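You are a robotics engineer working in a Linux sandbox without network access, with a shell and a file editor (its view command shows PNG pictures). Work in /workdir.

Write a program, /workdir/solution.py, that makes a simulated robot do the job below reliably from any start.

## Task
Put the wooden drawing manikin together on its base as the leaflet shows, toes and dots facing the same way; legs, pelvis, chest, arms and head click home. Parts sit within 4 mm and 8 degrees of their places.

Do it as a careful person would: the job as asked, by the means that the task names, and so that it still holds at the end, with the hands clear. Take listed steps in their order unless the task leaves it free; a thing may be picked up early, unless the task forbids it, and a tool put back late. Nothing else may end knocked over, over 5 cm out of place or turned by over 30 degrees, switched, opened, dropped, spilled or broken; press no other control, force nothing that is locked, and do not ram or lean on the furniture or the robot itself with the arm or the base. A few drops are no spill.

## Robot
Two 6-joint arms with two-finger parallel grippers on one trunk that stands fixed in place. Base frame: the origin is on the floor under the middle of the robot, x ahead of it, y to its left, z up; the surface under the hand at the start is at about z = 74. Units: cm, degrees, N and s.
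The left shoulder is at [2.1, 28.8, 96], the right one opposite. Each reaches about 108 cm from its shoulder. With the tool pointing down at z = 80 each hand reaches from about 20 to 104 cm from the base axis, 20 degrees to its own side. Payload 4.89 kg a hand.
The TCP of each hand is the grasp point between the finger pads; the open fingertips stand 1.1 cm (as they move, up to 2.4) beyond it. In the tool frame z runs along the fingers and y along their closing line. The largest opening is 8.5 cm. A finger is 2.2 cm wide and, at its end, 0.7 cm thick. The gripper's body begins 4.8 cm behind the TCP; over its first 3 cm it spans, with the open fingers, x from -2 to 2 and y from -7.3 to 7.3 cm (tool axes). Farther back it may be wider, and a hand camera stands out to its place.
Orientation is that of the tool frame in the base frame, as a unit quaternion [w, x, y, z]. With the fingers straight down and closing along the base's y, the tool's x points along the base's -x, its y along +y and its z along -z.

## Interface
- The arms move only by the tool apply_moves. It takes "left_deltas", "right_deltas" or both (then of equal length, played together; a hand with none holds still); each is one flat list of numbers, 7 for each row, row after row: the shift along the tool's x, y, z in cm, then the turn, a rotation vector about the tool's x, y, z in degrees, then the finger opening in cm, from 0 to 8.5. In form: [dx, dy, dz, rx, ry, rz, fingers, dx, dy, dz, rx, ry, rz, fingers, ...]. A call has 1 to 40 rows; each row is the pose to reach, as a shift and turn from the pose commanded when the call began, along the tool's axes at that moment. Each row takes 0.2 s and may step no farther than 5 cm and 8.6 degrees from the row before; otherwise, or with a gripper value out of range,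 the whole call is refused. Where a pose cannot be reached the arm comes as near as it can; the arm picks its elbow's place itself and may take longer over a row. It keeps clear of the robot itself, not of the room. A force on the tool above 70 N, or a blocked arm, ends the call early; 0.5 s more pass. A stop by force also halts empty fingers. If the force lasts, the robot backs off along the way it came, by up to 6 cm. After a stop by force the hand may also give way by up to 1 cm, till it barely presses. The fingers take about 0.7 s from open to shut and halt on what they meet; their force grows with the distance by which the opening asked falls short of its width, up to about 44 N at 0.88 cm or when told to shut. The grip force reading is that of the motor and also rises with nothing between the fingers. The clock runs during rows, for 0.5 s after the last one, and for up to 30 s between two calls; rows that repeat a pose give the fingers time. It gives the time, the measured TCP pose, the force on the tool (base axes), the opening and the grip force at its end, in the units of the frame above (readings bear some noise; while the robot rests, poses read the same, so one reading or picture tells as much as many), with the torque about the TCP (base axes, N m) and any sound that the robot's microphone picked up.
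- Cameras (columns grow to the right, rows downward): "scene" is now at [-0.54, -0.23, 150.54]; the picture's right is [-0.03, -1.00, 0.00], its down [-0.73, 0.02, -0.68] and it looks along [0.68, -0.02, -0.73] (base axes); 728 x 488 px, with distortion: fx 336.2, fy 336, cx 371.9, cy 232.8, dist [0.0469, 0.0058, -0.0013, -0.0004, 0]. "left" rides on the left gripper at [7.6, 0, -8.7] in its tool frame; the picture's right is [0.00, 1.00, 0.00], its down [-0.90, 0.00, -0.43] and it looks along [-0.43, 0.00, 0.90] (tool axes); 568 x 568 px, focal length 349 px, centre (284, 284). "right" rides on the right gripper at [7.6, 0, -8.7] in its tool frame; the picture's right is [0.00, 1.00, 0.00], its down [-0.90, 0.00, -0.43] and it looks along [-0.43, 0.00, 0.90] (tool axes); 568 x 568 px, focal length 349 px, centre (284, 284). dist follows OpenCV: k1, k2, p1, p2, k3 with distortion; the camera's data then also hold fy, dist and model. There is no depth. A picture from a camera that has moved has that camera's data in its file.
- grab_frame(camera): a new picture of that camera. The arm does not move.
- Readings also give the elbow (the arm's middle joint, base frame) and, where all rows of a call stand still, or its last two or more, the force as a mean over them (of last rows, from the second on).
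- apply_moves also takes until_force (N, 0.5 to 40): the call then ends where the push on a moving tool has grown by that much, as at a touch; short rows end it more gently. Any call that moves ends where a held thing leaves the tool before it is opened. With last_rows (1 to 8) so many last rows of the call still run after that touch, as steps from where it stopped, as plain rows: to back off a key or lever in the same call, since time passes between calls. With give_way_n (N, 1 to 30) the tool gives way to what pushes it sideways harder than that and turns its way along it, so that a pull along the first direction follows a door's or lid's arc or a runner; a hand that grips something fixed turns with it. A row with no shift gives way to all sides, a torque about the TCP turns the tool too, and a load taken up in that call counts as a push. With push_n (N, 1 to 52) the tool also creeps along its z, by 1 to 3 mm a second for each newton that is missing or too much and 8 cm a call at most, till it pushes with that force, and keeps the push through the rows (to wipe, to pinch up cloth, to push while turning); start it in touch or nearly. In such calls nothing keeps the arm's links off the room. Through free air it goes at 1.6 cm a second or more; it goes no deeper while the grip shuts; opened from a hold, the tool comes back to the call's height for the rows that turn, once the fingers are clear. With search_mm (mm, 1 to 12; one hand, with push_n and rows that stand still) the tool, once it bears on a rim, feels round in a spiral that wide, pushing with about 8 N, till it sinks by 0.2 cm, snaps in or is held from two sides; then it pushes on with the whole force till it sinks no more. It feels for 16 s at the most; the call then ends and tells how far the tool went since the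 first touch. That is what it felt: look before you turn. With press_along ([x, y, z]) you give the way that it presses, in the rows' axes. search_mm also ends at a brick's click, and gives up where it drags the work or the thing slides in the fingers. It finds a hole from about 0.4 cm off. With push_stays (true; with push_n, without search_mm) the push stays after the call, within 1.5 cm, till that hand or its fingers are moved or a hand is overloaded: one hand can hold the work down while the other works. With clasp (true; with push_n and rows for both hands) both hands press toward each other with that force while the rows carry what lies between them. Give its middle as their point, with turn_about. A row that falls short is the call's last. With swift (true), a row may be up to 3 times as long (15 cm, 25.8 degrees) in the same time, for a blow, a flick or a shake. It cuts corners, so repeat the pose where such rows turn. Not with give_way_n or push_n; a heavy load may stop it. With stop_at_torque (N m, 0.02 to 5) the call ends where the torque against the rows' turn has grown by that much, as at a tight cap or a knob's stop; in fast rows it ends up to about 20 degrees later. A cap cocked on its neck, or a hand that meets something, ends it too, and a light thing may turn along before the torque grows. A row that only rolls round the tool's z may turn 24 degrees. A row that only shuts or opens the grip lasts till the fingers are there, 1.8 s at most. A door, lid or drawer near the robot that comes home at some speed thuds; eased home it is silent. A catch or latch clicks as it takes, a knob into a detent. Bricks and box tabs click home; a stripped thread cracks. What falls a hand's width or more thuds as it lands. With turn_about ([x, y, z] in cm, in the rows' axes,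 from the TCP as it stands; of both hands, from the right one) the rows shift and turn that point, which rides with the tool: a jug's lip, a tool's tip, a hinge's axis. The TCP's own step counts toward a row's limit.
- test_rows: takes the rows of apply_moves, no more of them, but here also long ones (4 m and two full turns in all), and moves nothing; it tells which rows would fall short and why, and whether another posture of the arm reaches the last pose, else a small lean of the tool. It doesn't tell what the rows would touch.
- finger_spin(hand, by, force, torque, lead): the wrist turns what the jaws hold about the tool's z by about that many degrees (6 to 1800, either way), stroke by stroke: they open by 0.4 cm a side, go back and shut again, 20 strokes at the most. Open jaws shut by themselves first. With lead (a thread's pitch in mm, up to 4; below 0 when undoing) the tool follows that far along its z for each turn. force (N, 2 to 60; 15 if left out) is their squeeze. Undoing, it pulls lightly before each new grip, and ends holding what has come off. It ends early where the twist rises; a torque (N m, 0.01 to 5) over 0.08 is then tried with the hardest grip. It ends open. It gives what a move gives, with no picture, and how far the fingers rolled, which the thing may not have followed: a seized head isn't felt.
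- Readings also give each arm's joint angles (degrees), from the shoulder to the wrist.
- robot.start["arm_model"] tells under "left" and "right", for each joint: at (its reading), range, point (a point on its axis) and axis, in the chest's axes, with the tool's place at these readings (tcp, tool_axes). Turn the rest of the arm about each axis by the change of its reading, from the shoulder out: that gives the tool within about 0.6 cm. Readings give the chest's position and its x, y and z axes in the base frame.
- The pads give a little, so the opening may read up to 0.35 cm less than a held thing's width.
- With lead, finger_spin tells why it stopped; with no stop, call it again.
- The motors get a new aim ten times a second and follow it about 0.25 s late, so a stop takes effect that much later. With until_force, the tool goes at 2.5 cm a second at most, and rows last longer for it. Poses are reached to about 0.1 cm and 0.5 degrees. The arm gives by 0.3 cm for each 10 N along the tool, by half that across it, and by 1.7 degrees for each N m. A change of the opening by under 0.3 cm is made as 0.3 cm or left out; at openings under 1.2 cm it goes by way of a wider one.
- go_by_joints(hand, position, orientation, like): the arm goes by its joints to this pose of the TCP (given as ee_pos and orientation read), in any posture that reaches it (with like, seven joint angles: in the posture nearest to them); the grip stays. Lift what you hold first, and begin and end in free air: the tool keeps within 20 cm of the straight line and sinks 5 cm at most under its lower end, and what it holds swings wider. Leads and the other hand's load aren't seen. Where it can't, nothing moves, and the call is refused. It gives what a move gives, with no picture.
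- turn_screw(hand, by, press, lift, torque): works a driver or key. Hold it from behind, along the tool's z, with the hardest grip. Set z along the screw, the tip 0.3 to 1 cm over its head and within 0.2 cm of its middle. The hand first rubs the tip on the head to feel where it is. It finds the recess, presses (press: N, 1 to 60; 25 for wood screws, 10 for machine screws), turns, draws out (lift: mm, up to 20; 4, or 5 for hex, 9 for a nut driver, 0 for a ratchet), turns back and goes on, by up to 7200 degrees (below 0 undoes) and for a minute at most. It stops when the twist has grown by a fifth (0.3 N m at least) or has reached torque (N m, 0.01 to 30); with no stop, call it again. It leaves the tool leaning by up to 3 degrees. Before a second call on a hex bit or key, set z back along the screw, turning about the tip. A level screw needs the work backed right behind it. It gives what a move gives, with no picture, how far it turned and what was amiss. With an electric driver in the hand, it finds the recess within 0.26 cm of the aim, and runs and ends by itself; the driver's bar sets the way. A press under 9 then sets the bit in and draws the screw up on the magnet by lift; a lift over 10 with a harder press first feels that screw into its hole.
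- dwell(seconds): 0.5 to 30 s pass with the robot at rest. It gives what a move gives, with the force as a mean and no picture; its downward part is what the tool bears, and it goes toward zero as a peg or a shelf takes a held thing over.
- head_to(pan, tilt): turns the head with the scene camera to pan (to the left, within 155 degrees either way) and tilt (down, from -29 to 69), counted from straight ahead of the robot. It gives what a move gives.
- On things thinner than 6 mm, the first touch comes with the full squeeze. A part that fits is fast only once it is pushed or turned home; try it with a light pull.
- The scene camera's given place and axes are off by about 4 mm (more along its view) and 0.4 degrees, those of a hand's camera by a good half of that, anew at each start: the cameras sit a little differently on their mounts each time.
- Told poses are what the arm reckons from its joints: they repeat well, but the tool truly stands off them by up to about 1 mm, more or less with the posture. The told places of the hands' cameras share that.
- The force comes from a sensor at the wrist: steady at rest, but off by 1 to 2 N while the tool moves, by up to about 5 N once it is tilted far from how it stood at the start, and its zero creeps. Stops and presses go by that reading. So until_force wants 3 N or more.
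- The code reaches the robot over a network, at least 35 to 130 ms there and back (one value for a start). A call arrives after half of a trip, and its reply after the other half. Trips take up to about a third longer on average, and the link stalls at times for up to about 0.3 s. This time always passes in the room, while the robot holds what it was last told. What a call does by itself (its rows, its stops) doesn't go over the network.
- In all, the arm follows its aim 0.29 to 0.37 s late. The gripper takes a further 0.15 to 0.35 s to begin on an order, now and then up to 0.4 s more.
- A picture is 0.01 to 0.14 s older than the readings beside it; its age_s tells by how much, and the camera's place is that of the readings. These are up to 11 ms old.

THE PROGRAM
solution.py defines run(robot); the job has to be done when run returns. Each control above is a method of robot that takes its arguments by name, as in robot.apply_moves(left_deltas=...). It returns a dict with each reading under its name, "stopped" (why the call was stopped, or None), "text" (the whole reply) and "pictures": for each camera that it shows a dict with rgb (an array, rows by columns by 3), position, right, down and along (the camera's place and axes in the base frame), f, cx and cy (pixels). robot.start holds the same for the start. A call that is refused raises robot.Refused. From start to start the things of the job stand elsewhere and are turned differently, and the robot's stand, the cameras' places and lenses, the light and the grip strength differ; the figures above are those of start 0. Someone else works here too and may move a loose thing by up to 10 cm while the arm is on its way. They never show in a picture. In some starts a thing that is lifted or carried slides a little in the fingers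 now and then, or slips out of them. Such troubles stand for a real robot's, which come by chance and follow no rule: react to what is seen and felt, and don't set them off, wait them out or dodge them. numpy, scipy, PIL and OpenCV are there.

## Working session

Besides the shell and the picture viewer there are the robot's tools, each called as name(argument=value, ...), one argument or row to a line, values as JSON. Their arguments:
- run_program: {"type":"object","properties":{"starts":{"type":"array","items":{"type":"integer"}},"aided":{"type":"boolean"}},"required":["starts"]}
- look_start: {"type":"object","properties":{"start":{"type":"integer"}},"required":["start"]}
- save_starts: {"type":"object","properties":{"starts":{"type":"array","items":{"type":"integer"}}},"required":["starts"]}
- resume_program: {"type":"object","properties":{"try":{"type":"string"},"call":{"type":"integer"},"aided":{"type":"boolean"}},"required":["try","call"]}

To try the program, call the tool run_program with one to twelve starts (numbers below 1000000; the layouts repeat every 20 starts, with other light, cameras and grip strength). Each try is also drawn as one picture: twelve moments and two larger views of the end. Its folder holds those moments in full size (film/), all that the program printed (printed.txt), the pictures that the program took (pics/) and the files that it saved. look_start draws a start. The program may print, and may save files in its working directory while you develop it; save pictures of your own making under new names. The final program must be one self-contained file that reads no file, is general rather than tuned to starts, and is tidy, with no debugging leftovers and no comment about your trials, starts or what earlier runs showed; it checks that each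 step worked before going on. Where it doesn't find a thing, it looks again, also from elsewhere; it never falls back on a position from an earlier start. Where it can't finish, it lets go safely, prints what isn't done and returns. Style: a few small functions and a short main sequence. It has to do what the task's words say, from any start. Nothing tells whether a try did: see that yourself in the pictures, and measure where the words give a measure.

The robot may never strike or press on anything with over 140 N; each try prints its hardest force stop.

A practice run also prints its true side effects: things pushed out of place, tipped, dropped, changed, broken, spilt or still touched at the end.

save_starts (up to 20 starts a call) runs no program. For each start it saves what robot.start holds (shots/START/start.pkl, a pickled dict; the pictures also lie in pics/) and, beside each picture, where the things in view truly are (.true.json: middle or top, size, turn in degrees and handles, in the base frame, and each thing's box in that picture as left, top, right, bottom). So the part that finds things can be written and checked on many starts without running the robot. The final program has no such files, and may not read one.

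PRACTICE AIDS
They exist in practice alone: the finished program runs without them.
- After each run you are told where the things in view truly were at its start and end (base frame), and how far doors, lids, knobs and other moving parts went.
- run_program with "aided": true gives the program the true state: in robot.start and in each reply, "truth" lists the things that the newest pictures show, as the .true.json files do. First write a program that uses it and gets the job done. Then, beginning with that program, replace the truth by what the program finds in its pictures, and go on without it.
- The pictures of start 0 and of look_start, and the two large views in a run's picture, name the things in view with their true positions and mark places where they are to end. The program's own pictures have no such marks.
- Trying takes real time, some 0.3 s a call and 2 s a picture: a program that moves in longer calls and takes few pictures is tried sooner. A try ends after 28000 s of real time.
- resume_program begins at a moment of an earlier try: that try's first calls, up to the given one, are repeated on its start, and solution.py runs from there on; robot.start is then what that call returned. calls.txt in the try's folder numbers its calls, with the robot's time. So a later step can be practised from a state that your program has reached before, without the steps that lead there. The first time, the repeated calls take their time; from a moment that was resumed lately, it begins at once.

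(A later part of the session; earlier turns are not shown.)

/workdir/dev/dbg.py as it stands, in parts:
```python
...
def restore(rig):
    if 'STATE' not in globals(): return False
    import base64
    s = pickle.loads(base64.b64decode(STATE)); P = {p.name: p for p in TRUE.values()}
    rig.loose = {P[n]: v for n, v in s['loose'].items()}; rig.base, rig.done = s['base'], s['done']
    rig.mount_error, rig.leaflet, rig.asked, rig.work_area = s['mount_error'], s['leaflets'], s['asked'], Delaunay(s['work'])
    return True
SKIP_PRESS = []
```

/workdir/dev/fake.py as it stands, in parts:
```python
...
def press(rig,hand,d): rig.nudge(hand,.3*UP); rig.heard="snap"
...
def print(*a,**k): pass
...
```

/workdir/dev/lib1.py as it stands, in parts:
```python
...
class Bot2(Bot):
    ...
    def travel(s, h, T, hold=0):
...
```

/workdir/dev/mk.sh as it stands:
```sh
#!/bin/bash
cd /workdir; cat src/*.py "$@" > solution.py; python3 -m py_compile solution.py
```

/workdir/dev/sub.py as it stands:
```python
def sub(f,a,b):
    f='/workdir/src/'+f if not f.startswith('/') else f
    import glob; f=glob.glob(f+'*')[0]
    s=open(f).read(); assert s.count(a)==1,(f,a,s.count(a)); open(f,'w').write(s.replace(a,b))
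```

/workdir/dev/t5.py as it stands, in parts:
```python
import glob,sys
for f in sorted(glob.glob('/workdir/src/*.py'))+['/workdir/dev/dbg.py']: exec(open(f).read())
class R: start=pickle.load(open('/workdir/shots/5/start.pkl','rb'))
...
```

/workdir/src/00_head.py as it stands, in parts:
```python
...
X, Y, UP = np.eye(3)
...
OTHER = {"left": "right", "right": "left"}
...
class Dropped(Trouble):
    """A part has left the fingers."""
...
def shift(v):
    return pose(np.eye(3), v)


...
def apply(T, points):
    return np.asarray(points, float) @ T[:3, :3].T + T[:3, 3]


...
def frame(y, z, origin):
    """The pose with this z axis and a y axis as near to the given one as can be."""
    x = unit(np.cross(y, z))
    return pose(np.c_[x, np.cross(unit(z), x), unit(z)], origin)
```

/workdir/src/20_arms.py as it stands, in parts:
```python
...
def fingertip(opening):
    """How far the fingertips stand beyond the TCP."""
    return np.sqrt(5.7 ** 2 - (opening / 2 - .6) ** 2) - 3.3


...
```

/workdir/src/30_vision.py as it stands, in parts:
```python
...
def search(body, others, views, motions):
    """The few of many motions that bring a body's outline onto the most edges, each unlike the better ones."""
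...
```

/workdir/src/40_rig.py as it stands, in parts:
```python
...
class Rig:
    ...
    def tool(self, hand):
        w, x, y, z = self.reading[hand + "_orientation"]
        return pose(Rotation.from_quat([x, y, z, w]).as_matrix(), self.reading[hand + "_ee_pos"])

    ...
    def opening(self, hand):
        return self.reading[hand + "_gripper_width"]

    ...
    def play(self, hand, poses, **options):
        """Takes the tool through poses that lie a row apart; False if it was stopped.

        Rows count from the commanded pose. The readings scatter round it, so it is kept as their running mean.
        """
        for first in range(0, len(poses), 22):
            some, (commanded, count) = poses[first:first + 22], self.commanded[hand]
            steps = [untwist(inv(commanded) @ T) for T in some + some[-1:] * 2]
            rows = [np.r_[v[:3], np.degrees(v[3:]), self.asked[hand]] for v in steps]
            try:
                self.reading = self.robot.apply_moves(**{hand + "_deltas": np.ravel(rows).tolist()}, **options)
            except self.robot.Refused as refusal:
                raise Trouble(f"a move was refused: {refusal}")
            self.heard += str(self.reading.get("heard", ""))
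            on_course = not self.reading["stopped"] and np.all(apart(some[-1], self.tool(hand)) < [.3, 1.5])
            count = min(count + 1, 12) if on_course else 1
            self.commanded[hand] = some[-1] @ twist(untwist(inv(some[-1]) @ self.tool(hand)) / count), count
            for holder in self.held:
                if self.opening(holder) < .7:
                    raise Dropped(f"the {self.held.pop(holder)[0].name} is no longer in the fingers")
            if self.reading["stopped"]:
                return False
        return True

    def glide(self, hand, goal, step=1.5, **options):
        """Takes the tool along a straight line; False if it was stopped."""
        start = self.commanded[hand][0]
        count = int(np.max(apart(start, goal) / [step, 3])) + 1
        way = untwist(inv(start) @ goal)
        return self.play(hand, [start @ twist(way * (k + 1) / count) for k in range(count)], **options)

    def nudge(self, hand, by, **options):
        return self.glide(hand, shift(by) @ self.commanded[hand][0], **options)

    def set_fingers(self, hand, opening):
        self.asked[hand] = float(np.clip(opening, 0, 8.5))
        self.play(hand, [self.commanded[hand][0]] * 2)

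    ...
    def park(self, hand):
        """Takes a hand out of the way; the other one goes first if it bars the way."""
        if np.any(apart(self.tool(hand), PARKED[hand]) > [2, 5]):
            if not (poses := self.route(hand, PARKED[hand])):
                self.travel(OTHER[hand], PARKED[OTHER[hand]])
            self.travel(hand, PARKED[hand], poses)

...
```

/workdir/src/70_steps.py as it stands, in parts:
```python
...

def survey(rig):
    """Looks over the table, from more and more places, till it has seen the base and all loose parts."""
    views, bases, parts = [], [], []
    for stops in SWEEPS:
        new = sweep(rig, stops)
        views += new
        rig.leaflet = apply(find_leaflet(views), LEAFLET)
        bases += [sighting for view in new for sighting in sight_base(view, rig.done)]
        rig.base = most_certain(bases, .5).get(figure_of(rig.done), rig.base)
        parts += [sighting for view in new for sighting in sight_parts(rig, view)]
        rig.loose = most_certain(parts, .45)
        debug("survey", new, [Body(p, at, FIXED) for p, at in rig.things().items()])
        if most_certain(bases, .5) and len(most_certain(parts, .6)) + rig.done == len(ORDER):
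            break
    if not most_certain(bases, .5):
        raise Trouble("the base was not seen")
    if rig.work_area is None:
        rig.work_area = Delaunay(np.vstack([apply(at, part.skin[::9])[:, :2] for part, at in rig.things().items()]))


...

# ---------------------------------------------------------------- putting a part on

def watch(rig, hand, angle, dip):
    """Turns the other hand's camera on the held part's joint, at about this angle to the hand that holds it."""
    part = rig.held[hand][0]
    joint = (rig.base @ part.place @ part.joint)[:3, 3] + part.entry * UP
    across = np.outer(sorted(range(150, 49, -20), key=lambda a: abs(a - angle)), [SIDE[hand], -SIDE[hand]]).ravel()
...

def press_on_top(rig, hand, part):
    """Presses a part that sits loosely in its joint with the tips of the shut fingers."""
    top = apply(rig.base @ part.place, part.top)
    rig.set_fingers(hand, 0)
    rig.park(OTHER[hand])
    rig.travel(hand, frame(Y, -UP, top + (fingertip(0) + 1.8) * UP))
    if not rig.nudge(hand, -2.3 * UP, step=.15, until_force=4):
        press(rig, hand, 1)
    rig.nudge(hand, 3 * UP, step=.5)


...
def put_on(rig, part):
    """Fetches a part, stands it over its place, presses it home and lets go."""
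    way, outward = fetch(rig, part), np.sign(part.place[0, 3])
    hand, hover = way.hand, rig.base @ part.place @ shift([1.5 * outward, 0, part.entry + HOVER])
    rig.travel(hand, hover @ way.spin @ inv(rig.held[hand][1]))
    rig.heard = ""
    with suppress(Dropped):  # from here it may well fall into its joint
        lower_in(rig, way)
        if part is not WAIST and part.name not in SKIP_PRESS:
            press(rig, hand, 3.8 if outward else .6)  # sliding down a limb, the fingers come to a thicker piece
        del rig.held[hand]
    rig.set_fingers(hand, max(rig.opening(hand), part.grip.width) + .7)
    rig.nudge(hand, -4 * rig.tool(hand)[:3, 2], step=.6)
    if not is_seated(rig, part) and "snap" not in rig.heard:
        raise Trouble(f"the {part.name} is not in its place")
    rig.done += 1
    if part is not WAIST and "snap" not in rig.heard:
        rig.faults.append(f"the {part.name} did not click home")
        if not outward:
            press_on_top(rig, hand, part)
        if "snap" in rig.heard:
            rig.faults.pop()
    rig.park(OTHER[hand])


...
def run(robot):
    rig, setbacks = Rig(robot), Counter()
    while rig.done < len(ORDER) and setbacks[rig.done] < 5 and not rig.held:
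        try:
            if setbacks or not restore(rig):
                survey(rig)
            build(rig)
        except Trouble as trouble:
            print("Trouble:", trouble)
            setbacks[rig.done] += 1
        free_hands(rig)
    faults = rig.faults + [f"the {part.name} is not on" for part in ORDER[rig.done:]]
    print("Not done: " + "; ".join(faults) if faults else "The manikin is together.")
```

```bash
cd /workdir && cat dev/dbg.py dev/log.py dev/drop.py dev/sum.py dev/fake.py; ls runs
```

```text
# ======== dev only
import pickle, time
np.set_printoptions(suppress=True, precision=3, linewidth=160)
TRUE = {'manikin base': BASE, 'straight leg': STRAIGHT_LEG, 'bent leg': BENT_LEG, 'pelvis block': PELVIS, 'waist ball': WAIST, 'chest block': CHEST,
        'straight arm': STRAIGHT_ARM, 'bent arm': BENT_ARM, 'manikin head': HEAD}
def truth_pose(t):
    n = t['name']; ti = t['tilt']
    R = turn(UP, t['yaw']) @ (turn(Y, ti) if n == 'straight leg' else turn(Y, -ti) if n == 'bent leg' else turn(X, -ti) if 'arm' in n else turn(X, ti))
    return shift(t['centre']) @ R @ shift(-TRUE[n].middle)
def overlay(view, bodies, size=568, zoom=True):
    rows = outline(view, bodies)
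    if not len(rows): return cv2.resize(view.rgb.astype(np.uint8), (size, size))
    q = view.pixels(rows[:, :3]); off = edge_offsets(view, rows, 2)
    lo, hi = (q.min(0), q.max(0)) if zoom else (np.zeros(2), np.full(2, 528.)); c = (lo + hi) / 2; s = size / ((hi - lo).max() + 40)
    im = cv2.warpAffine(view.rgb.astype(np.uint8), np.array([[s, 0, size / 2 - s * c[0]], [0, s, size / 2 - s * c[1]]]), (size, size), flags=cv2.INTER_CUBIC)
    for _, f in view.fingers:
        h = cv2.convexHull(view.pixels(f).astype(np.float32))[:, 0]
        cv2.polylines(im, [np.round((h - c) * s + size / 2).astype(np.int32)], True, (0, 120, 255))
    for p, o in zip(q, off): cv2.circle(im, tuple(int(x) for x in np.round((p - c) * s + size / 2)), 1, (0, 255, 0) if abs(o) < 1.5 else (255, 0, 0), -1)
    return im
def tw(T):
    v = untwist(T); return '[%.2f %.2f %.2f | %.1f %.1f %.1f]' % (*v[:3], *np.degrees(v[3:]))
def truth(rig, cam='scene'):
    return {TRUE[t['name']]: t for t in rig.robot.grab_frame(camera=cam)['truth'] if t['name'] in TRUE}
def say(rig, hand, tag=''):
    r = rig.reading
    print(tag, 't', r['time_s'], rig.tool(hand)[:3, 3], 'F', r[hand + '_contact_force'], 'T', r[hand + '_wrist_torque'], 'w', rig.opening(hand), 'g', r[hand + '_grasp_force'], 'stop', (r['stopped'] or '')[:18], {k: v for k, v in r.items() if 'sound' in k or 'heard' in k})
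LOG = []
def debug(tag, views, bodies, extra=None):
    n = len(LOG)
    print(n, tag, *[f"{b.part.name} m={b.match:.2f} d={tw(inv(b.guess) @ b.at @ b.pivot)}" for b in bodies[:1]], *[f"{b.match:.2f}" for b in bodies[1:]], '' if extra is None else tw(extra))
    LOG.append(tag)
    pickle.dump(dict(tag=tag, views=[dict(vars(v), rgb=v.rgb.astype(np.uint8)) for v in views], done=[k for k in range(9) for b in bodies if b.part is figure_of(k)], bodies=[(b.part.name, b.guess @ inv(b.pivot), b.at) for b in bodies]), open(f'd{n:03d}.pkl', 'wb'))
    cv2.imwrite(f'd{n:03d}.jpg', np.hstack([overlay(v, bodies, 500) for v in views])[..., ::-1])
def checkpoint(rig, tag):
    name = lambda d: {p.name: v for p, v in d.items()}
    print('=====', tag, 'robot time', rig.reading['time_s'], 'cpu', round(time.process_time()))
    pickle.dump(dict(t=rig.reading['time_s'], reading={k: v for k, v in rig.reading.items() if k != 'pictures'}, loose=name(rig.loose), base=rig.base, done=rig.done, mount_error=rig.mount_error, leaflets=rig.leaflet, asked=rig.asked,
                     work=None if rig.work_area is None else rig.work_area.points), open(f'ck_{tag.replace(" ", "_")}.pkl', 'wb'))
def restore(rig):
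    if 'STATE' not in globals(): return False
    import base64
    s = pickle.loads(base64.b64decode(STATE)); P = {p.name: p for p in TRUE.values()}
    rig.loose = {P[n]: v for n, v in s['loose'].items()}; rig.base, rig.done = s['base'], s['done']
    rig.mount_error, rig.leaflet, rig.asked, rig.work_area = s['mount_error'], s['leaflets'], s['asked'], Delaunay(s['work'])
    return True
SKIP_PRESS = []
import builtins
def print(*a):
    with open('log.txt', 'a') as f: builtins.print(*a, file=f)
    if str(a[0]).startswith(('Trouble', 'The man', 'Not done')): builtins.print(*a)
# forced drops, once for each part, over the figure
_dropped, _line_up = set(), line_up
def line_up(rig, way, aside):
    part = rig.held[way.hand][0]
    if part not in _dropped:
        _dropped.add(part)
        rng = np.random.default_rng(int(abs(rig.robot.start['left_ee_pos'][0]) * 100) + len(_dropped) + int(rig.robot.start['pictures']['left']['rgb'].sum()))
        r = rng.choice([0, 2, 4]) if not part.is_round else 0
        rig.nudge(way.hand, .5 * UP * (r > 0))
        rig.nudge(way.hand, -r * unit(rig.tool(way.hand)[:3, 2] * [1, 1, 0]), step=.5)
        print('FORCED DROP', part.name, r)
        rig.set_fingers(way.hand, rig.opening(way.hand) + 1)
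        rig.set_fingers(way.hand, 0)
        rig.nudge(way.hand, r * unit(rig.tool(way.hand)[:3, 2] * [1, 1, 0]), step=.5)
    return _line_up(rig, way, aside)
import sys,glob,re
for d in sorted(glob.glob('/workdir/runs/'+sys.argv[1]+'*')):
    g=0; out=[d.split('/')[-1]]; last=None
    for l in open(d+'/log.txt'):
        if l.startswith('====='): out.append('| '+''.join(w[0] for w in l[6:].split(' robot')[0].split()).upper())
        elif l.startswith('touch'): out.append('t'+re.search(r'h=(\S+)',l)[1].replace('0.','.'))
        elif l.startswith('press'):
            last='%s/%s'%re.search(r'press (-?\d+) dz=(\S+)',l).groups()
            if 'snap' in l: out.append('S'+last.replace('0.','.')); last=None
        elif 'sits' in l and last: out.append('NOSNAP'+last); last=None
        elif l.startswith('FORCED'): out.append('DROP'+l.split()[-1])
        elif l.startswith('Trouble'): out.append('!'+l[9:40].strip())
        elif l.startswith('gripped'): g=re.search(r' g (\S+)',l)[1]
        elif ' held ' in l:
            v=[float(x) for x in re.findall(r'-?\d+\.\d+',l.split('[')[-1])]; m=float(re.search(r'm=(\S+)',l)[1])
            if max(map(abs,v[:3]))>.3 or max(map(abs,v[3:]))>4: out.append('slip%s'%l.split()[0])
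            if m<.5: out.append('m%s=%.2f'%(l.split()[0],m))
    print(*out,'grip',g)
# dry run of the whole plan with a perfect kinematic robot and perfect vision
exec(open('/workdir/dev/common.py').read())
import traceback
class Fake:
    class Refused(Exception): pass
    def __init__(s,i):
        s.start=pickle.load(open(f'/workdir/shots/{i}/start.pkl','rb')); s.r=dict(s.start); s.r['stopped']=None; s.T={h:mkrig(i).tool(h) for h in SIDE}; s.t=0; s.n=0; s.carry=[]
    def apply_moves(s,**k):
        h='left' if 'left_deltas' in k else 'right'; rows=np.reshape(k[h+'_deltas'],(-1,7)); prev=T0=s.T[h]; s.n+=1
        for r in rows:
            T=T0@twist(np.r_[r[:3],np.radians(r[3:6])]); assert np.all(apart(prev,T)<[5,8.6]),apart(prev,T); prev=T; s.t+=.2
            if h in s.rig.held: p,ih=s.rig.held[h]; s.carry.append((p.name,*apply(T@ih,p.middle)))
        q=joints_for(h,T,-1); assert q is not None,'unreachable'
        s.T[h]=T; x,y,z,w=Rotation.from_matrix(T[:3,:3]).as_quat(); s.t+=.7
        s.r.update({h+'_ee_pos':T[:3,3],h+'_orientation':[w,x,y,z],h+'_joint angles':np.insert(q,2,0),h+'_gripper_width':4 if r[6]==3.5 else r[6] or s.width,'time_s':s.t}); return dict(s.r)
def debug(*a): pass
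def say(*a): pass
def checkpoint(*a): pass
class V:
    def __init__(s,c): s.camera=c
Rig.look=lambda s,h: V(s.tool(h)@CAMERA)
def fit(bodies,*a,**k):
    for b in bodies: b.match=1
    return np.eye(4)
def examine(rig,part): rig.robot.width=part.grip.width; close_views(rig,part)
def press(rig,hand,d): rig.nudge(hand,.3*UP); rig.heard="snap"
import os
if os.environ.get('RIM'):
    _n=Counter(); _lower=lower
    def lower(rig,hand):
        p=rig.held[hand][0]; _n[p]+=1
        return p.entry if _n[p]<5 else _lower(rig,hand)
OUT=[]
def wrap(n,f):
    g=globals()[n]
    def w(*a,**k): OUT.append(f(*a)); return g(*a,**k)
    globals()[n]=w
short=lambda p:''.join(w[0] for w in p.name.split()).upper()
wrap('move_aside',lambda r,p,*a:'mv'+short(p)); wrap('slide_base',lambda *a:'slide')
def obs(rig,way,_):
    c=rig.tool(OTHER[way.hand])@CAMERA; p=rig.held[way.hand][0]; d=(rig.base@p.place@p.joint)[:3,3]+p.entry*UP-c[:3,3]; z=rig.tool(way.hand)[:3,2]
    return '%s:%s%.0f(%.0f/%.0f/%.0f)'%(short(p),way.hand[0],np.degrees(np.arcsin(-z[2])),norm(d),(heading(d)-heading(z)+180)%360-180,np.degrees(np.arcsin(-unit(d)[2])))
wrap('line_up',obs)
LEAF={0:(106.9,12.9,-87),1:(112.1,33.9,-88),2:(108.8,17.1,-71),3:(108,31.9,-93),4:(110.3,25.3,-103),5:(105.2,10.4,-89),6:(105.5,14.6,-78),7:(107,23.5,-88),8:(115.8,-1.9,-94),9:(103.4,24.3,-108)}
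_print=print
def print(*a,**k): pass
def dry(i,jitter=None):
    R=Fake(i); rig=R.rig=Rig(R); rig.loose=load(i); OUT.clear(); t=time.time()
    if jitter is not None:
        rng=np.random.default_rng(jitter)
        for p,at in rig.loose.items():
            c=apply(at,p.middle)*[1,1,0]; rig.loose[p]=shift(c)@turn(UP,rng.uniform(-180,180) if p in (BASE,PELVIS,CHEST,HEAD) else rng.uniform(-20,20))@shift(-c)@at
    rig.work_area=Delaunay(np.vstack([apply(at,p.skin[::9])[:,:2] for p,at in rig.loose.items()])); rig.base=rig.loose.pop(BASE)
    x,y,a=LEAF[i]; rig.leaflet=apply(shift([x,y,74])@turn(UP,a+90)@shift(-9.3*X),LEAFLET)
    try:
        for h in SIDE: rig.park(h)
        build(rig)
        for h in SIDE: rig.park(h)
    except Exception as e: OUT.append('!!! %r '%e+'<'.join(f.name for f in traceback.extract_tb(e.__traceback__)[::-1][:5]))
    C=np.array([c[1:] for c in R.carry] or [[0,0,0]])
    _print(i,jitter,rig.base[:2,3].round(),'cpu',round(time.time()-t),'t',round(R.t),'n',R.n,'minx %.0f (edge %.0f) maxz %.0f'%(C[:,0].min(),rig.work_area.points[:,0].min(),C[:,2].max()),*OUT,flush=True)
    return R
if __name__=='__main__':
    for a in sys.argv[1:]: dry(*map(int,a.split(':')))
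002_start1
003_start0
004_start6
005_start6
006_start2
007_start5
008_start5
009_start25
010_start25
011_start20
011_start21
011_start22
011_start23
011_start24
011_start26
011_start27
011_start28
011_start29
011_start41
011_start45
011_start48
012_start0
012_start25
013_start0
013_start25
014_start0
014_start25
015_start0
015_start1
015_start2
015_start3
016_start4
016_start5
016_start6
016_start7
016_start8
016_start9
017_start6
018_start9
019_start9
020_start9
021_start8
022_start8
023_start8
024_start8
025_start40
025_start42
025_start43
025_start44
025_start47
025_start61
026_start6
027_start40
027_start65
027_start68
027_start69
028_start40
028_start42
028_start43
028_start65
028_start68
028_start69
029_start43
030_start43
031_start43
032_start43
033_start69
034_start81
034_start83
034_start84
034_start86
034_start87
034_start89
```

```bash
cd /workdir && ls runs/034_start81 | grep -v '^d[0-9]' ; sed -n 400,416p runs/034_start81/calls.txt | cut -c1-260; grep -n -A14 '===== chest' runs/034_start81/log.txt | cut -c1-220 | head -40; cat dev/resume.py
```

```text
calls.txt
ck_bent_leg.pkl
ck_chest.pkl
ck_pelvis.pkl
ck_straight_leg.pkl
ck_waist_ball.pkl
film.png
log.txt
printed.txt
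solution.py
400 934.0 s grab_frame
401 940.5 s apply_moves
402 945.0 s apply_moves
403 945.0 s grab_frame
404 946.4 s apply_moves
405 948.8 s apply_moves
406 951.2 s apply_moves
407 953.9 s apply_moves
408 954.0 s grab_frame
409 956.1 s apply_moves
410 961.6 s apply_moves
411 963.1 s apply_moves
412 965.8 s apply_moves
413 968.2 s apply_moves
414 968.3 s grab_frame
415 970.8 s apply_moves
416 970.8 s grab_frame
101:===== chest robot time 925.3 cpu 184
102-57 examine chest m=0.95 d=[-0.04 0.00 -0.06 | -0.1 -1.1 0.1] 0.95 0.95 0.95 0.95 0.95 0.95 0.95 0.95 
103-58 before grip chest m=0.95 d=[-0.08 -0.07 -0.01 | 0.3 -0.1 -0.1] 
104-gripped t 951.2 [79.39 17.68 76.48] F [-1.3, -0.8, 0.5] T [0.09, -0.09, -0.04] w 5.55 g 32.9 stop  {}
105-59 held chest m=0.95 d=[0.13 -0.01 -0.08 | 1.2 -0.1 0.2] 0.27 [0.04 0.07 0.13 | 1.0 0.5 0.5]
106-Trouble: the chest is no longer in the fingers
107-60 survey head m=0.00 d=[-0.00 0.00 -0.00 | 0.0 -0.0 -0.0] 0.00 0.00 0.00 0.00 
108-61 survey head m=0.00 d=[-0.00 0.00 -0.00 | 0.0 -0.0 -0.0] 0.00 0.00 0.00 0.00 
109-62 survey head m=0.00 d=[-0.00 0.00 -0.00 | 0.0 -0.0 -0.0] 0.00 0.00 0.00 0.00 
110:===== chest robot time 1071.7 cpu 227
111-Trouble: no camera can get close
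112-63 survey head m=0.00 d=[0.00 -0.00 0.00 | -0.0 0.0 0.0] 0.00 0.00 0.00 0.00 
113-64 survey head m=0.00 d=[0.00 -0.00 0.00 | -0.0 0.0 0.0] 0.00 0.00 0.00 0.00 
114-65 survey head m=0.00 d=[0.00 -0.00 0.00 | -0.0 0.0 0.0] 0.00 0.00 0.00 0.00 
115:===== chest robot time 1194.1 cpu 269
116-66 examine chest m=0.01 d=[-0.39 -0.39 -0.07 | 0.2 -0.2 0.2] 0.01 0.00 
117-Trouble: the chest is not where it was
118-67 survey head m=0.00 d=[0.00 -0.00 0.00 | -0.0 0.0 -0.0] 0.00 0.00 0.00 0.00 
119-68 survey head m=0.00 d=[0.00 -0.00 0.00 | -0.0 0.0 -0.0] 0.00 0.00 0.00 0.00 
120-69 survey head m=0.00 d=[0.00 -0.00 0.00 | -0.0 0.0 -0.0] 0.00 0.00 0.00 0.00 
121:===== chest robot time 1327.6 cpu 311
122-Trouble: no camera can get close
123-70 survey head m=0.00 d=[0.00 0.00 0.00 | -0.0 0.0 0.0] 0.00 0.00 0.00 
124-71 survey head m=0.00 d=[0.00 0.00 0.00 | -0.0 0.0 0.0] 0.00 0.00 0.00 
125-72 survey head m=0.00 d=[0.00 0.00 0.00 | -0.0 0.0 0.0] 0.00 0.00 0.00 0.00 
126:===== chest robot time 1452.5 cpu 352
127-73 examine chest m=0.03 d=[0.30 0.06 0.05 | 0.3 0.2 -4.9] 0.00 0.01 
128-Trouble: the chest is not where it was
129-Not done: the chest is not on; the bent arm is not on; the straight arm is not on; the head is not on
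# usage: resume.py RUN TAG  -> appends STATE to solution.py and prints the call number
import sys,glob,pickle,base64
d=glob.glob('/workdir/runs/'+sys.argv[1]+'*')[0]; b=open(f'{d}/ck_{sys.argv[2]}.pkl','rb').read(); t=pickle.loads(b)['t']
open('/workdir/solution.py','a').write('\nSTATE = %r\n'%base64.b64encode(b))
print(d,[l for l in open(d+'/calls.txt') if l.split()[1]==str(t)])
```

```bash
cd /workdir && cat > solution.py <<'EOF'
import numpy as np
def run(robot):
    r = robot.start
    for k in r:
        if k not in ('pictures', 'text', 'arm_model', 'truth'): print(k, r[k])
    for i in range(3):
        g = robot.grab_frame(camera='scene')
        print(g['time_s'], [(t['name'], t.get('centre'), t.get('tilt')) for t in g.get('truth', []) if 'chest' in t['name']])
        robot.dwell(seconds=.5)
EOF
cat runs/034_start81/printed.txt | tail -20
```

```text
Trouble: the bent leg is not in its place
Trouble: the pelvis has shifted in the fingers
Trouble: the chest is no longer in the fingers
Trouble: no camera can get close
Trouble: the chest is not where it was
Trouble: no camera can get close
Trouble: the chest is not where it was
Not done: the chest is not on; the bent arm is not on; the straight arm is not on; the head is not on
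```

View /workdir/runs/034_start81/film.png

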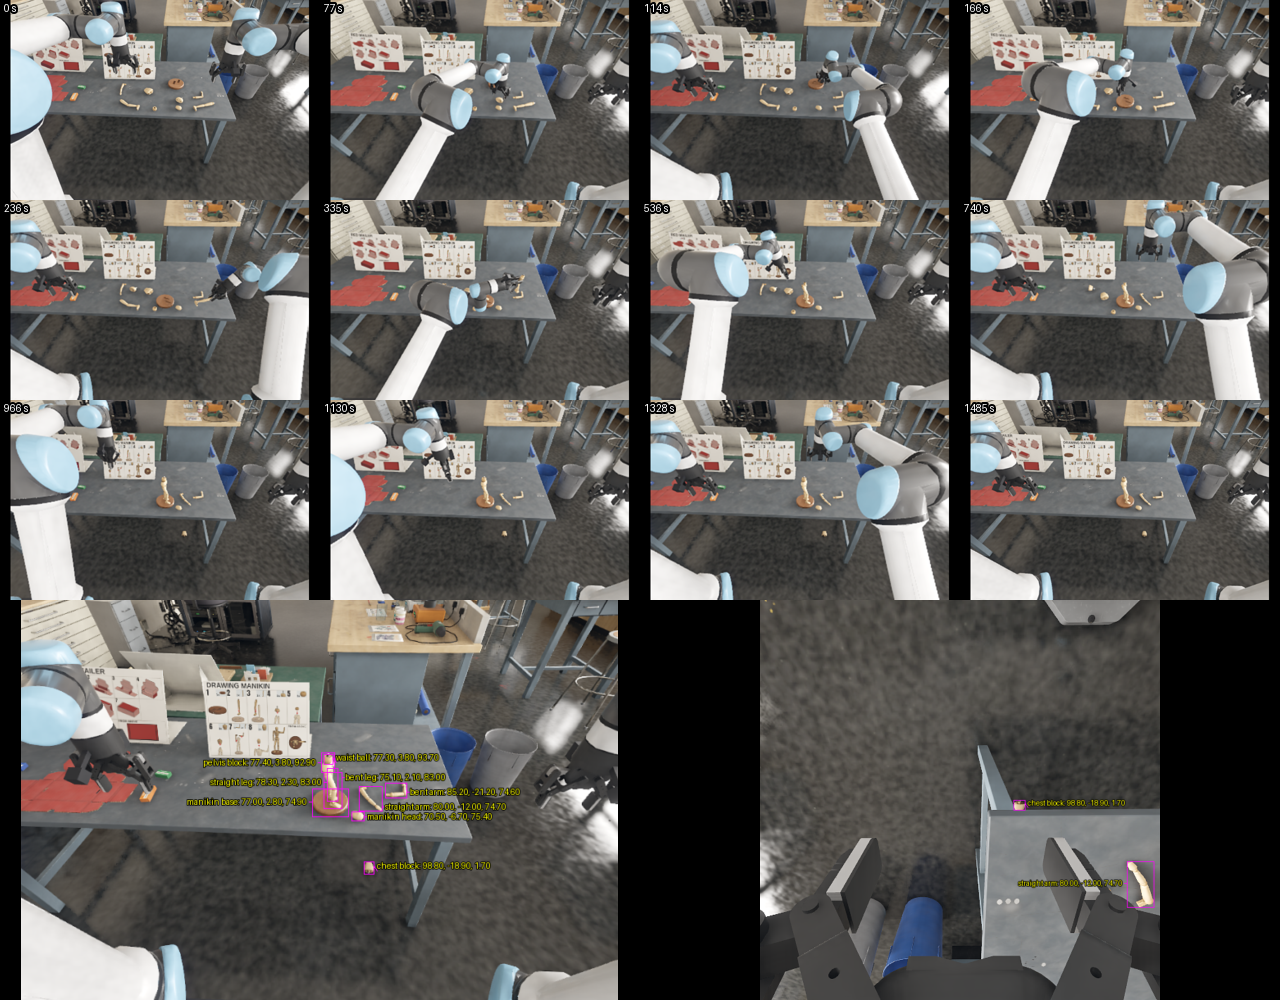

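resume_program(
  try="034_start81",
  call=410,
  aided=true,
)

```text
start 81: the program crashed; ended at 962 s after 1 calls; force stops 0; side effects: mk chest on the floor; picture: runs/035_start81/film.png
truly, at the start (base frame, cm): manikin base middle [97.2, -5.0, 74.9], turned 74.0 degrees; waist ball middle [69.2, 9.6, 74.9], turned -158.0 degrees; straight leg middle [73.2, -24.6, 75.1], turned -72.0 degrees; bent leg middle [72.2, 28.0, 75.1], turned -99.0 degrees; pelvis block middle [79.3, -8.2, 75.1], turned 60.0 degrees; chest block middle [86.1, 15.2, 75.7], turned -37.0 degrees; straight arm middle [88.7, 36.0, 74.7], turned -83.0 degrees; bent arm middle [85.2, -21.2, 74.6], turned -81.0 degrees; manikin head middle [70.5, -6.7, 75.4], turned -15.0 degrees
truly, at the end (base frame, cm): manikin base middle [77.0, 2.8, 74.9], turned -22.0 degrees; waist ball middle [77.3, 3.8, 93.7], turned 163.0 degrees; straight leg middle [78.3, 2.3, 83.0], turned -22.0 degrees; bent leg middle [75.1, 2.1, 83.0], turned -21.0 degrees; pelvis block middle [77.4, 3.8, 92.9], turned -22.0 degrees; chest block middle [98.8, -18.9, 1.7], turned -93.0 degrees; straight arm middle [80.0, -12.0, 74.7], turned -53.0 degrees; bent arm middle [85.2, -21.2, 74.6], turned -81.0 degrees; manikin head middle [70.5, -6.7, 75.4], turned -15.0 degrees
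truly, parts that move: red mailer right inner wall turns from 90 (shut) to 0 (open) degrees: 0 at the start, 0 to 0 on the way, 0 at the end; red mailer right wall top turns from 90 (shut) to 0 (open) degrees: -0 at the start, -0 to -0 on the way, -0 at the end
stopped None
time_s 961.6
left_ee_pos [51.24, 46.64, 103.79]
left_orientation [0.007, 0.06, 0.998, 0.008]
left_contact_force [-0.5, -0.7, -0.9]
left_mean force [-0.75, -0.41, -0.84]
left_wrist_torque [0.12, -0.03, -0.01]
left_gripper_width 0.0
left_grasp_force 26.4
left_joint angles [-22.7, -6.4, 0.0, 111.8, 106.6, 90.5, -29.6]
left_elbow [1.91, 39.49, 138.21]
right_ee_pos [49.9, -47.99, 103.95]
right_orientation [0.001, -0.003, 1.0, 0.001]
right_contact_force [0.1, 1.0, 1.4]
right_mean force [0.46, 0.8, 1.52]
right_wrist_torque [-0.13, 0.01, -0.02]
right_gripper_width 8.47
right_grasp_force 0.1
right_joint angles [-25.5, -7.7, 0.0, 112.5, 104.8, 89.9, -25.7]
right_elbow [1.21, -38.9, 138.12]
left joints allow a turn about the tool's z of [140.0, -200.0]
chest position [-0.01, 0.03, 96.0]
chest axes [[1.0, 0.0, 0.0], [0.0, 1.0, -0.0001], [0.0, 0.0001, 1.0]]
head pan, tilt [2.7, 42.7]
Traceback (most recent call last):
  File "solution.py", line 8, in run
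    print(g['time_s'], [(t['name'], t.get('centre'), t.get('tilt')) for t in g.get('truth', []) if 'chest' in t['name']])
          ~^^^^^^^^^^
KeyError: 'time_s'
```

```bash
cd /workdir && cat > solution.py <<'EOF'
import numpy as np
def run(robot):
    r = robot.start
    for k in r:
        if k not in ('pictures', 'arm_model', 'truth') and not k.startswith('right'): print(k, r[k] if k != 'text' else r[k][:400])
    for i in range(3):
        g = robot.grab_frame(camera='scene')
        print([(t['name'], t.get('centre'), t.get('tilt')) for t in g.get('truth', []) if 'chest' in t['name']])
        robot.grab_frame(camera='left')
        robot.dwell(seconds=.5)
EOF
```

```text
(no output)
```

resume_program(
  try="034_start81",
  call=409,
  aided=true,
)

```text
start 81: the program ran to its end; ended at 960 s after 9 calls; force stops 0; side effects: mk chest on the floor; picture: runs/036_start81/film.png
truly, at the start (base frame, cm): manikin base middle [97.2, -5.0, 74.9], turned 74.0 degrees; waist ball middle [69.2, 9.6, 74.9], turned -158.0 degrees; straight leg middle [73.2, -24.6, 75.1], turned -72.0 degrees; bent leg middle [72.2, 28.0, 75.1], turned -99.0 degrees; pelvis block middle [79.3, -8.2, 75.1], turned 60.0 degrees; chest block middle [86.1, 15.2, 75.7], turned -37.0 degrees; straight arm middle [88.7, 36.0, 74.7], turned -83.0 degrees; bent arm middle [85.2, -21.2, 74.6], turned -81.0 degrees; manikin head middle [70.5, -6.7, 75.4], turned -15.0 degrees
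truly, at the end (base frame, cm): manikin base middle [77.0, 2.8, 74.9], turned -22.0 degrees; waist ball middle [77.3, 3.8, 93.7], turned 163.0 degrees; straight leg middle [78.3, 2.3, 83.0], turned -22.0 degrees; bent leg middle [75.1, 2.1, 83.0], turned -21.0 degrees; pelvis block middle [77.4, 3.8, 92.9], turned -22.0 degrees; chest block middle [98.8, -18.9, 1.7], turned -93.0 degrees; straight arm middle [80.0, -12.0, 74.7], turned -53.0 degrees; bent arm middle [85.2, -21.2, 74.6], turned -81.0 degrees; manikin head middle [70.5, -6.7, 75.4], turned -15.0 degrees; leaflet middle [112.1, 33.9, 87.3], turned -88.0 degrees
truly, parts that move: red mailer right inner wall turns from 90 (shut) to 0 (open) degrees: 0 at the start, 0 to 0 on the way, 0 at the end; red mailer right wall top turns from 90 (shut) to 0 (open) degrees: -0 at the start, -0 to -0 on the way, -0 at the end
stopped stopped in row 7 (left hand): the held thing left the tool; the commanded pose is now the measured one
text time_s: 956.1
left_ee_pos: [79.12, 16.29, 99.63]
left_orientation: [-0.016, 0.95, 0.201, 0.236]
left_contact_force: [-0.8, -0.1, -0.4]
left_wrist_torque: [0.04, -0.07, -0.03]
left_gripper_width: 0.0
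left_grasp_force: 0.0
left_joint angles: [13.5, 31.4, 0.0, 81.5, 137.2, 103.0, -145.5]
left_elbow: [27.4, 36.1, 132.29]
right_ee_pos: [49.92, -48.01, 103.94]
right_orientation: [0.001, -0.003, 1.0, 0.0
time_s 956.1
left_ee_pos [79.12, 16.29, 99.63]
left_orientation [-0.016, 0.95, 0.201, 0.236]
left_contact_force [-0.8, -0.1, -0.4]
left_wrist_torque [0.04, -0.07, -0.03]
left_gripper_width 0.0
left_grasp_force 0.0
left_joint angles [13.5, 31.4, 0.0, 81.5, 137.2, 103.0, -145.5]
left_elbow [27.4, 36.1, 132.29]
left joints allow a turn about the tool's z of [30.0, -320.0]
chest position [-0.01, 0.03, 96.0]
chest axes [[1.0, 0.0, 0.0], [0.0, 1.0, -0.0001], [0.0, 0.0001, 1.0]]
head pan, tilt [2.7, 42.7]
heard thud, thud
stopped in row 7 (left hand) the held thing left the tool; the commanded pose is now the measured one
[('chest block', [47.4, 8.2, 8.4], 54)]
[('chest block', [99.7, -15.5, 2.8], 74)]
[('chest block', [98.8, -18.9, 1.7], 85)]
```

```bash
cd /workdir && python3 - <<'EOF'
import glob,re
for d in sorted(glob.glob('runs/*/log.txt')):
    L=open(d).read().split('\n')
    for i,l in enumerate(L):
        if l.startswith('Trouble') and re.search('no longer|left the tool|shifted|not in its place',l):
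            ctx=L[max(0,i-6):i]
            if any(c.startswith('FORCED') for c in ctx[-4:]): continue
            print(d.split('/')[1], l[9:60],'<-', ' | '.join(' '.join(c.split()[:3])[:22] for c in ctx[-3:]))
EOF
grep -h '^press' runs/*/log.txt | grep -c 'stop stopped'; grep -h '^press' runs/*/log.txt | wc -l; python3 dev/sum.py 034 | grep -o 'NOSNAP[^ ]*' | head; python3 dev/sum.py 028 | grep -o 'NOSNAP[^ ]*' | head; grep -l 'did not click' runs/*/log.txt
```

```text
016_start4 the straight leg is no longer in the fingers <- 12 held straight | 13 held straight | off [1.53 -0.03
016_start7 the left hand did not arrive: stopped in row 6 (rig <- 74 before grip | gripped t 1096.5 | 75 held head
016_start7 the head is no longer in the fingers <- gripped t 1096.5 | 75 held head | Trouble: the left
016_start9 the bent arm is no longer in the fingers <- 48 before grip | gripped t 686.7 | 49 held bent
025_start47 the straight arm is not in its place <- off [-0.01 -0.07 | 62 left straight | sits [-0.23 0.11
025_start61 the pelvis is no longer in the fingers <- 2 before grip | gripped t 85.2 | 3 held pelvis
027_start40 the straight leg is no longer in the fingers <- 5 examine straight | 6 before grip | gripped t 162.5
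027_start40 the chest is no longer in the fingers <- 60 before grip | gripped t 1042.4 | 61 held chest
028_start40 the bent leg is no longer in the fingers <- 12 before grip | gripped t 241.8 | 13 held bent
028_start68 the waist ball is no longer in the fingers <- 56 before grip | gripped t 1019.8 | 57 held waist
034_start81 the chest is no longer in the fingers <- 58 before grip | gripped t 951.2 | 59 held chest
034_start84 the left hand did not arrive: stopped in row 16 (le <- 42 before grip | gripped t 863.2 | 43 held pelvis
034_start84 the pelvis has shifted in the fingers <- 52 before grip | gripped t 1041.7 | 53 held pelvis
034_start84 the chest is no longer in the fingers <- 76 before grip | gripped t 1424.6 | 77 held chest
034_start86 the left hand did not arrive: stopped in row 10 (le <- 35 before grip | gripped t 592.4 | 36 held pelvis
106
210
```

```bash
cd /workdir && grep -h '^press' runs/034*/log.txt | sed 's/ t .* w / w /' | head -20; sed -n 1,200p runs/016_start4/log.txt | grep -n -B6 -A3 'no longer' | cut -c1-170; sed -n 1,200p runs/025_start47/log.txt | grep -n -B9 -A3 'not in its' | cut -c1-170
```

```text
press 20 dz=-0.21 w 2.13 g 32.9 stop  {'heard': 'snap'}
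press 12 dz=-0.15 w 1.71 g 32.6 stop  {'heard': 'snap'}
press 8 dz=-0.10 w 5.36 g 33.0 stop  {'heard': 'snap'}
press 16 dz=-0.14 w 2.12 g 44.9 stop  {'heard': 'snap'}
press 13 dz=-0.16 w 1.77 g 44.9 stop  {'heard': 'snap'}
press 8 dz=-0.13 w 5.37 g 44.3 stop  {'heard': 'snap'}
press 17 dz=-0.12 w 5.57 g 45.1 stop  {'heard': 'snap'}
press 7 dz=-0.17 w 1.71 g 44.6 stop  {'heard': 'snap'}
press 7 dz=-0.21 w 1.39 g 44.6 stop  {'heard': 'snap'}
press 11 dz=-0.58 w 2.84 g 45.1 stop  {'heard': 'snap'}
press 14 dz=-0.18 w 2.11 g 32.3 stop  {'heard': 'snap'}
press 12 dz=-0.47 w 1.63 g 32.0 stop  {'heard': 'snap'}
press 16 dz=-0.14 w 5.37 g 31.8 stop  {'heard': 'snap'}
press 18 dz=-0.11 w 0.0 g 21.4 stop  {'heard': 'snap'}
press 7 dz=-0.21 w 1.7 g 30.9 stop  {'heard': 'snap'}
press 15 dz=-0.18 w 2.13 g 37.4 stop  {'heard': 'snap'}
press 15 dz=-0.55 w 1.65 g 36.7 stop  {'heard': 'snap'}
press 9 dz=-0.15 w 5.35 g 36.5 stop  {'heard': 'snap'}
press 9 dz=-0.16 w 5.56 g 36.7 stop  {'heard': 'snap'}
press 17 dz=-0.21 w 1.71 g 36.2 stop  {'heard': 'snap'}
15-10 examine straight leg m=0.97 d=[-0.01 -0.01 0.05 | -0.1 -0.2 0.0] 0.98 
16-11 before grip straight leg m=0.86 d=[-0.02 -0.09 -0.03 | -0.0 -0.2 0.1] 
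17-gripped t 292.8 [ 66.22 -27.92  76.77] F [0.5, 1.4, 0.9] T [-0.25, 0.05, 0.06] w 2.07 g 35.9 stop  {}
18-12 held straight leg m=0.77 d=[-0.05 0.06 -0.03 | 0.5 -0.7 0.0] 0.93 [-0.01 -0.06 0.07 | -0.5 0.5 -0.5]
19-13 held straight leg m=0.70 d=[0.09 -0.01 -0.00 | -0.5 -0.4 -0.3] 0.93 [-0.02 0.05 0.05 | 0.4 -0.6 -0.0]
20-   off [1.53 -0.03 0.86 | -0.5 -0.4 -0.3]
21:Trouble: the straight leg is no longer in the fingers
22-14 survey bent leg m=0.00 d=[0.00 0.00 -0.00 | 0.0 0.0 -0.0] 0.00 0.00 0.00 0.00 0.00 0.00 0.00 0.00 
23-15 examine straight leg m=0.95 d=[-0.53 0.08 0.68 | -13.2 -3.3 -1.4] 
24-16 before grip straight leg m=0.84 d=[-0.05 0.00 -0.01 | -1.1 -0.3 -0.2] 
109-58 before grip straight arm m=0.99 d=[-0.04 0.01 0.00 | 0.6 -0.0 -0.3] 
110-gripped t 845.5 [68.42 16.4  76.78] F [-0.3, -2.1, 0.0] T [0.26, -0.04, 0.08] w 1.43 g 34.1 stop  {}
111-59 held straight arm m=0.96 d=[-0.06 -0.11 -0.08 | 0.5 0.0 -0.4] 0.57 [0.10 -0.11 0.05 | -0.4 -0.2 0.5]
112-60 held straight arm m=0.87 d=[0.02 0.05 0.19 | 0.1 -0.3 -1.7] 0.78 [-0.15 0.10 0.11 | 1.6 -0.5 -0.4]
113-   off [-1.52 -0.06 1.14 | -0.0 -0.3 -1.2]
114-61 held straight arm m=0.88 d=[-0.02 -0.06 0.00 | -0.2 0.1 -0.2] 0.79 [-0.02 0.01 -0.05 | 0.3 0.2 0.0]
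115-   off [-0.01 -0.07 -0.01 | -0.3 -0.3 -0.4]
116-62 left straight arm m=0.08 d=[-0.09 0.13 0.12 | -0.9 -0.9 -0.2] 0.83 
117-   sits [-0.23 0.11 0.12 | -0.5 -1.2 -0.1] [72.88 2.87 74.02 | -0.1 0.3 -21.5]
118:Trouble: the straight arm is not in its place
119-63 survey straight arm m=0.00 d=[0.00 0.00 -0.00 | 0.0 -0.0 -0.0] 0.00 0.00 
120-===== straight arm robot time 906.0 cpu 156
121-64 examine straight arm m=1.00 d=[-0.01 -0.01 0.02 | 0.8 -0.3 -0.0] 1.00 
```

```bash
cd /workdir && cat dev/sub.py && cp -r src dev/src_034 && python3 - <<'EOF'
exec(open('dev/sub.py').read())
sub('40','''            for holder in self.held:
                if self.opening(holder) < .7:
                    raise Dropped(f"the {self.held.pop(holder)[0].name} is no longer in the fingers")
            if self.reading["stopped"]:
                return False
        return True
''','''            self.check_loads()
            if self.reading["stopped"]:
                return False
        return True

    def check_loads(self):
        """Raises Dropped if fingers that held a part have shut on nothing."""
        if "left the tool" in str(self.reading["stopped"]):
            self.reading = {**self.robot.dwell(seconds=1), "stopped": self.reading["stopped"]}
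        for hand in self.held:
            if self.opening(hand) < .7:
                raise Dropped(f"the {self.held.pop(hand)[0].name} is no longer in the fingers")
''')
sub('70','''def press_on_top(rig, hand, part):
    """Presses a part that sits loosely in its joint with the tips of the shut fingers."""
    top = apply(rig.base @ part.place, part.top)
    rig.set_fingers(hand, 0)
    rig.park(OTHER[hand])
    rig.travel(hand, frame(Y, -UP, top + (fingertip(0) + 1.8) * UP))
    if not rig.nudge(hand, -2.3 * UP, step=.15, until_force=4):
        press(rig, hand, 1)
    rig.nudge(hand, 3 * UP, step=.5)
''','''def let_go(rig, hand, part):
    rig.set_fingers(hand, max(rig.opening(hand), part.grip.width) + .7)
    rig.nudge(hand, -4 * rig.tool(hand)[:3, 2], step=.6)


def press_by_grip(rig, way, part):
    """Grips a limb that sits loosely in its joint once more, and presses it."""
    if rig.glide(way.hand, shift(.15 * UP) @ rig.base @ part.place @ way.hold, step=.4, until_force=5):
        rig.set_fingers(way.hand, 0)
        press(rig, way.hand, LIMB_STROKE)
    let_go(rig, way.hand, part)


def press_on_top(rig, way, part):
    """Presses a part that sits loosely in its joint with the tips of the shut fingers."""
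    hand, top = way.hand, apply(rig.base @ part.place, part.top)
    rig.set_fingers(hand, 0)
    rig.park(OTHER[hand])
    rig.travel(hand, frame(Y, -UP, top + (fingertip(0) + 1.8) * UP))
    if not rig.nudge(hand, -2.3 * UP, step=.15, until_force=4):
        press(rig, hand, 1)
    rig.nudge(hand, 3 * UP, step=.5)
''')
sub('70','''            press(rig, hand, 3.8 if outward else .6)  # sliding down a limb, the fingers come to a thicker piece
        del rig.held[hand]
    rig.set_fingers(hand, max(rig.opening(hand), part.grip.width) + .7)
    rig.nudge(hand, -4 * rig.tool(hand)[:3, 2], step=.6)
''','''            press(rig, hand, LIMB_STROKE if outward else .6)
        del rig.held[hand]
    let_go(rig, hand, part)
''')
sub('70','''        if not outward:
            press_on_top(rig, hand, part)
''','''        press_again = press_by_grip if outward else press_on_top
        press_again(rig, way, part)
''')
sub('70','''# ---------------------------------------------------------------- putting a part on

''','''# ---------------------------------------------------------------- putting a part on

LIMB_STROKE = 3.8  # far enough for fingers that slide down a limb to come to a thicker piece


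''')
EOF
cat > dev/final.py <<'EOF'
# builds the final solution.py from src, without the dev calls
import glob,re
s=''.join(open(f).read() for f in sorted(glob.glob('/workdir/src/*.py')))
s=re.sub(r'(?m)^ *(debug\(|say\(|checkpoint\(|print\("   ).*\n','',s)
for a,b in [(' and part.name not in SKIP_PRESS',''),('            if setbacks or not restore(rig):\n                survey(rig)\n','            survey(rig)\n')]:
    assert s.count(a)==1,a; s=s.replace(a,b)
open('/workdir/solution.py','w').write(s); compile(s,'solution.py','exec'); print(len(s.split('\n')),'lines')
EOF
python3 dev/final.py; python3 -m pyflakes solution.py 2>&1 | head; python3 - <<'EOF'
import re,ast
s=open('/workdir/solution.py').read(); t=ast.parse(s)
names=[n.name for n in ast.walk(t) if isinstance(n,(ast.FunctionDef,ast.ClassDef))]+[a.asname or a.name for n in t.body if isinstance(n,(ast.Import,ast.ImportFrom)) for a in n.names]+[x.id for n in t.body if isinstance(n,ast.Assign) for g in n.targets for x in ast.walk(g) if isinstance(x,ast.Name)]
print([n for n in names if len(re.findall(r'\b'+n+r'\b',s))<2]); print(max(map(len,s.split('\n'))), sum(len(l)>120 for l in s.split('\n')))
EOF
echo 'SKIP_PRESS = ["straight leg", "bent leg", "straight arm", "bent arm"]' > dev/skip.py; dev/mk.sh dev/dbg.py dev/log.py dev/skip.py; python3 dev/fake.py 0 5
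```

```text
def sub(f,a,b):
    f='/workdir/src/'+f if not f.startswith('/') else f
    import glob; f=glob.glob(f+'*')[0]
    s=open(f).read(); assert s.count(a)==1,(f,a,s.count(a)); open(f,'w').write(s.replace(a,b))
1383 lines
python3.13: No module named pyflakes
['run']
131 19
0 None [73.  3.] cpu 12 t 667 n 235 minx 60 (edge 57) maxz 111 slide SL:r46(22/-90/28) BL:r42(22/-90/18) mvP mvC mvSA P:l34(22/110/28) WB:l50(22/110/18) C:l45(22/130/28) BA:r-4(22/-90/28) SA:r-8(22/-90/28) H:r44(22/-110/28)
5 None [73.  3.] cpu 11 t 698 n 247 minx 59 (edge 57) maxz 111 slide SL:r46(22/-90/28) BL:r42(22/-90/18) mvP mvC mvSA mvH P:l24(22/90/28) WB:r50(22/-110/18) C:l45(22/130/28) BA:r-4(22/-90/28) SA:r7(22/-90/28) H:l44(22/110/28)
```

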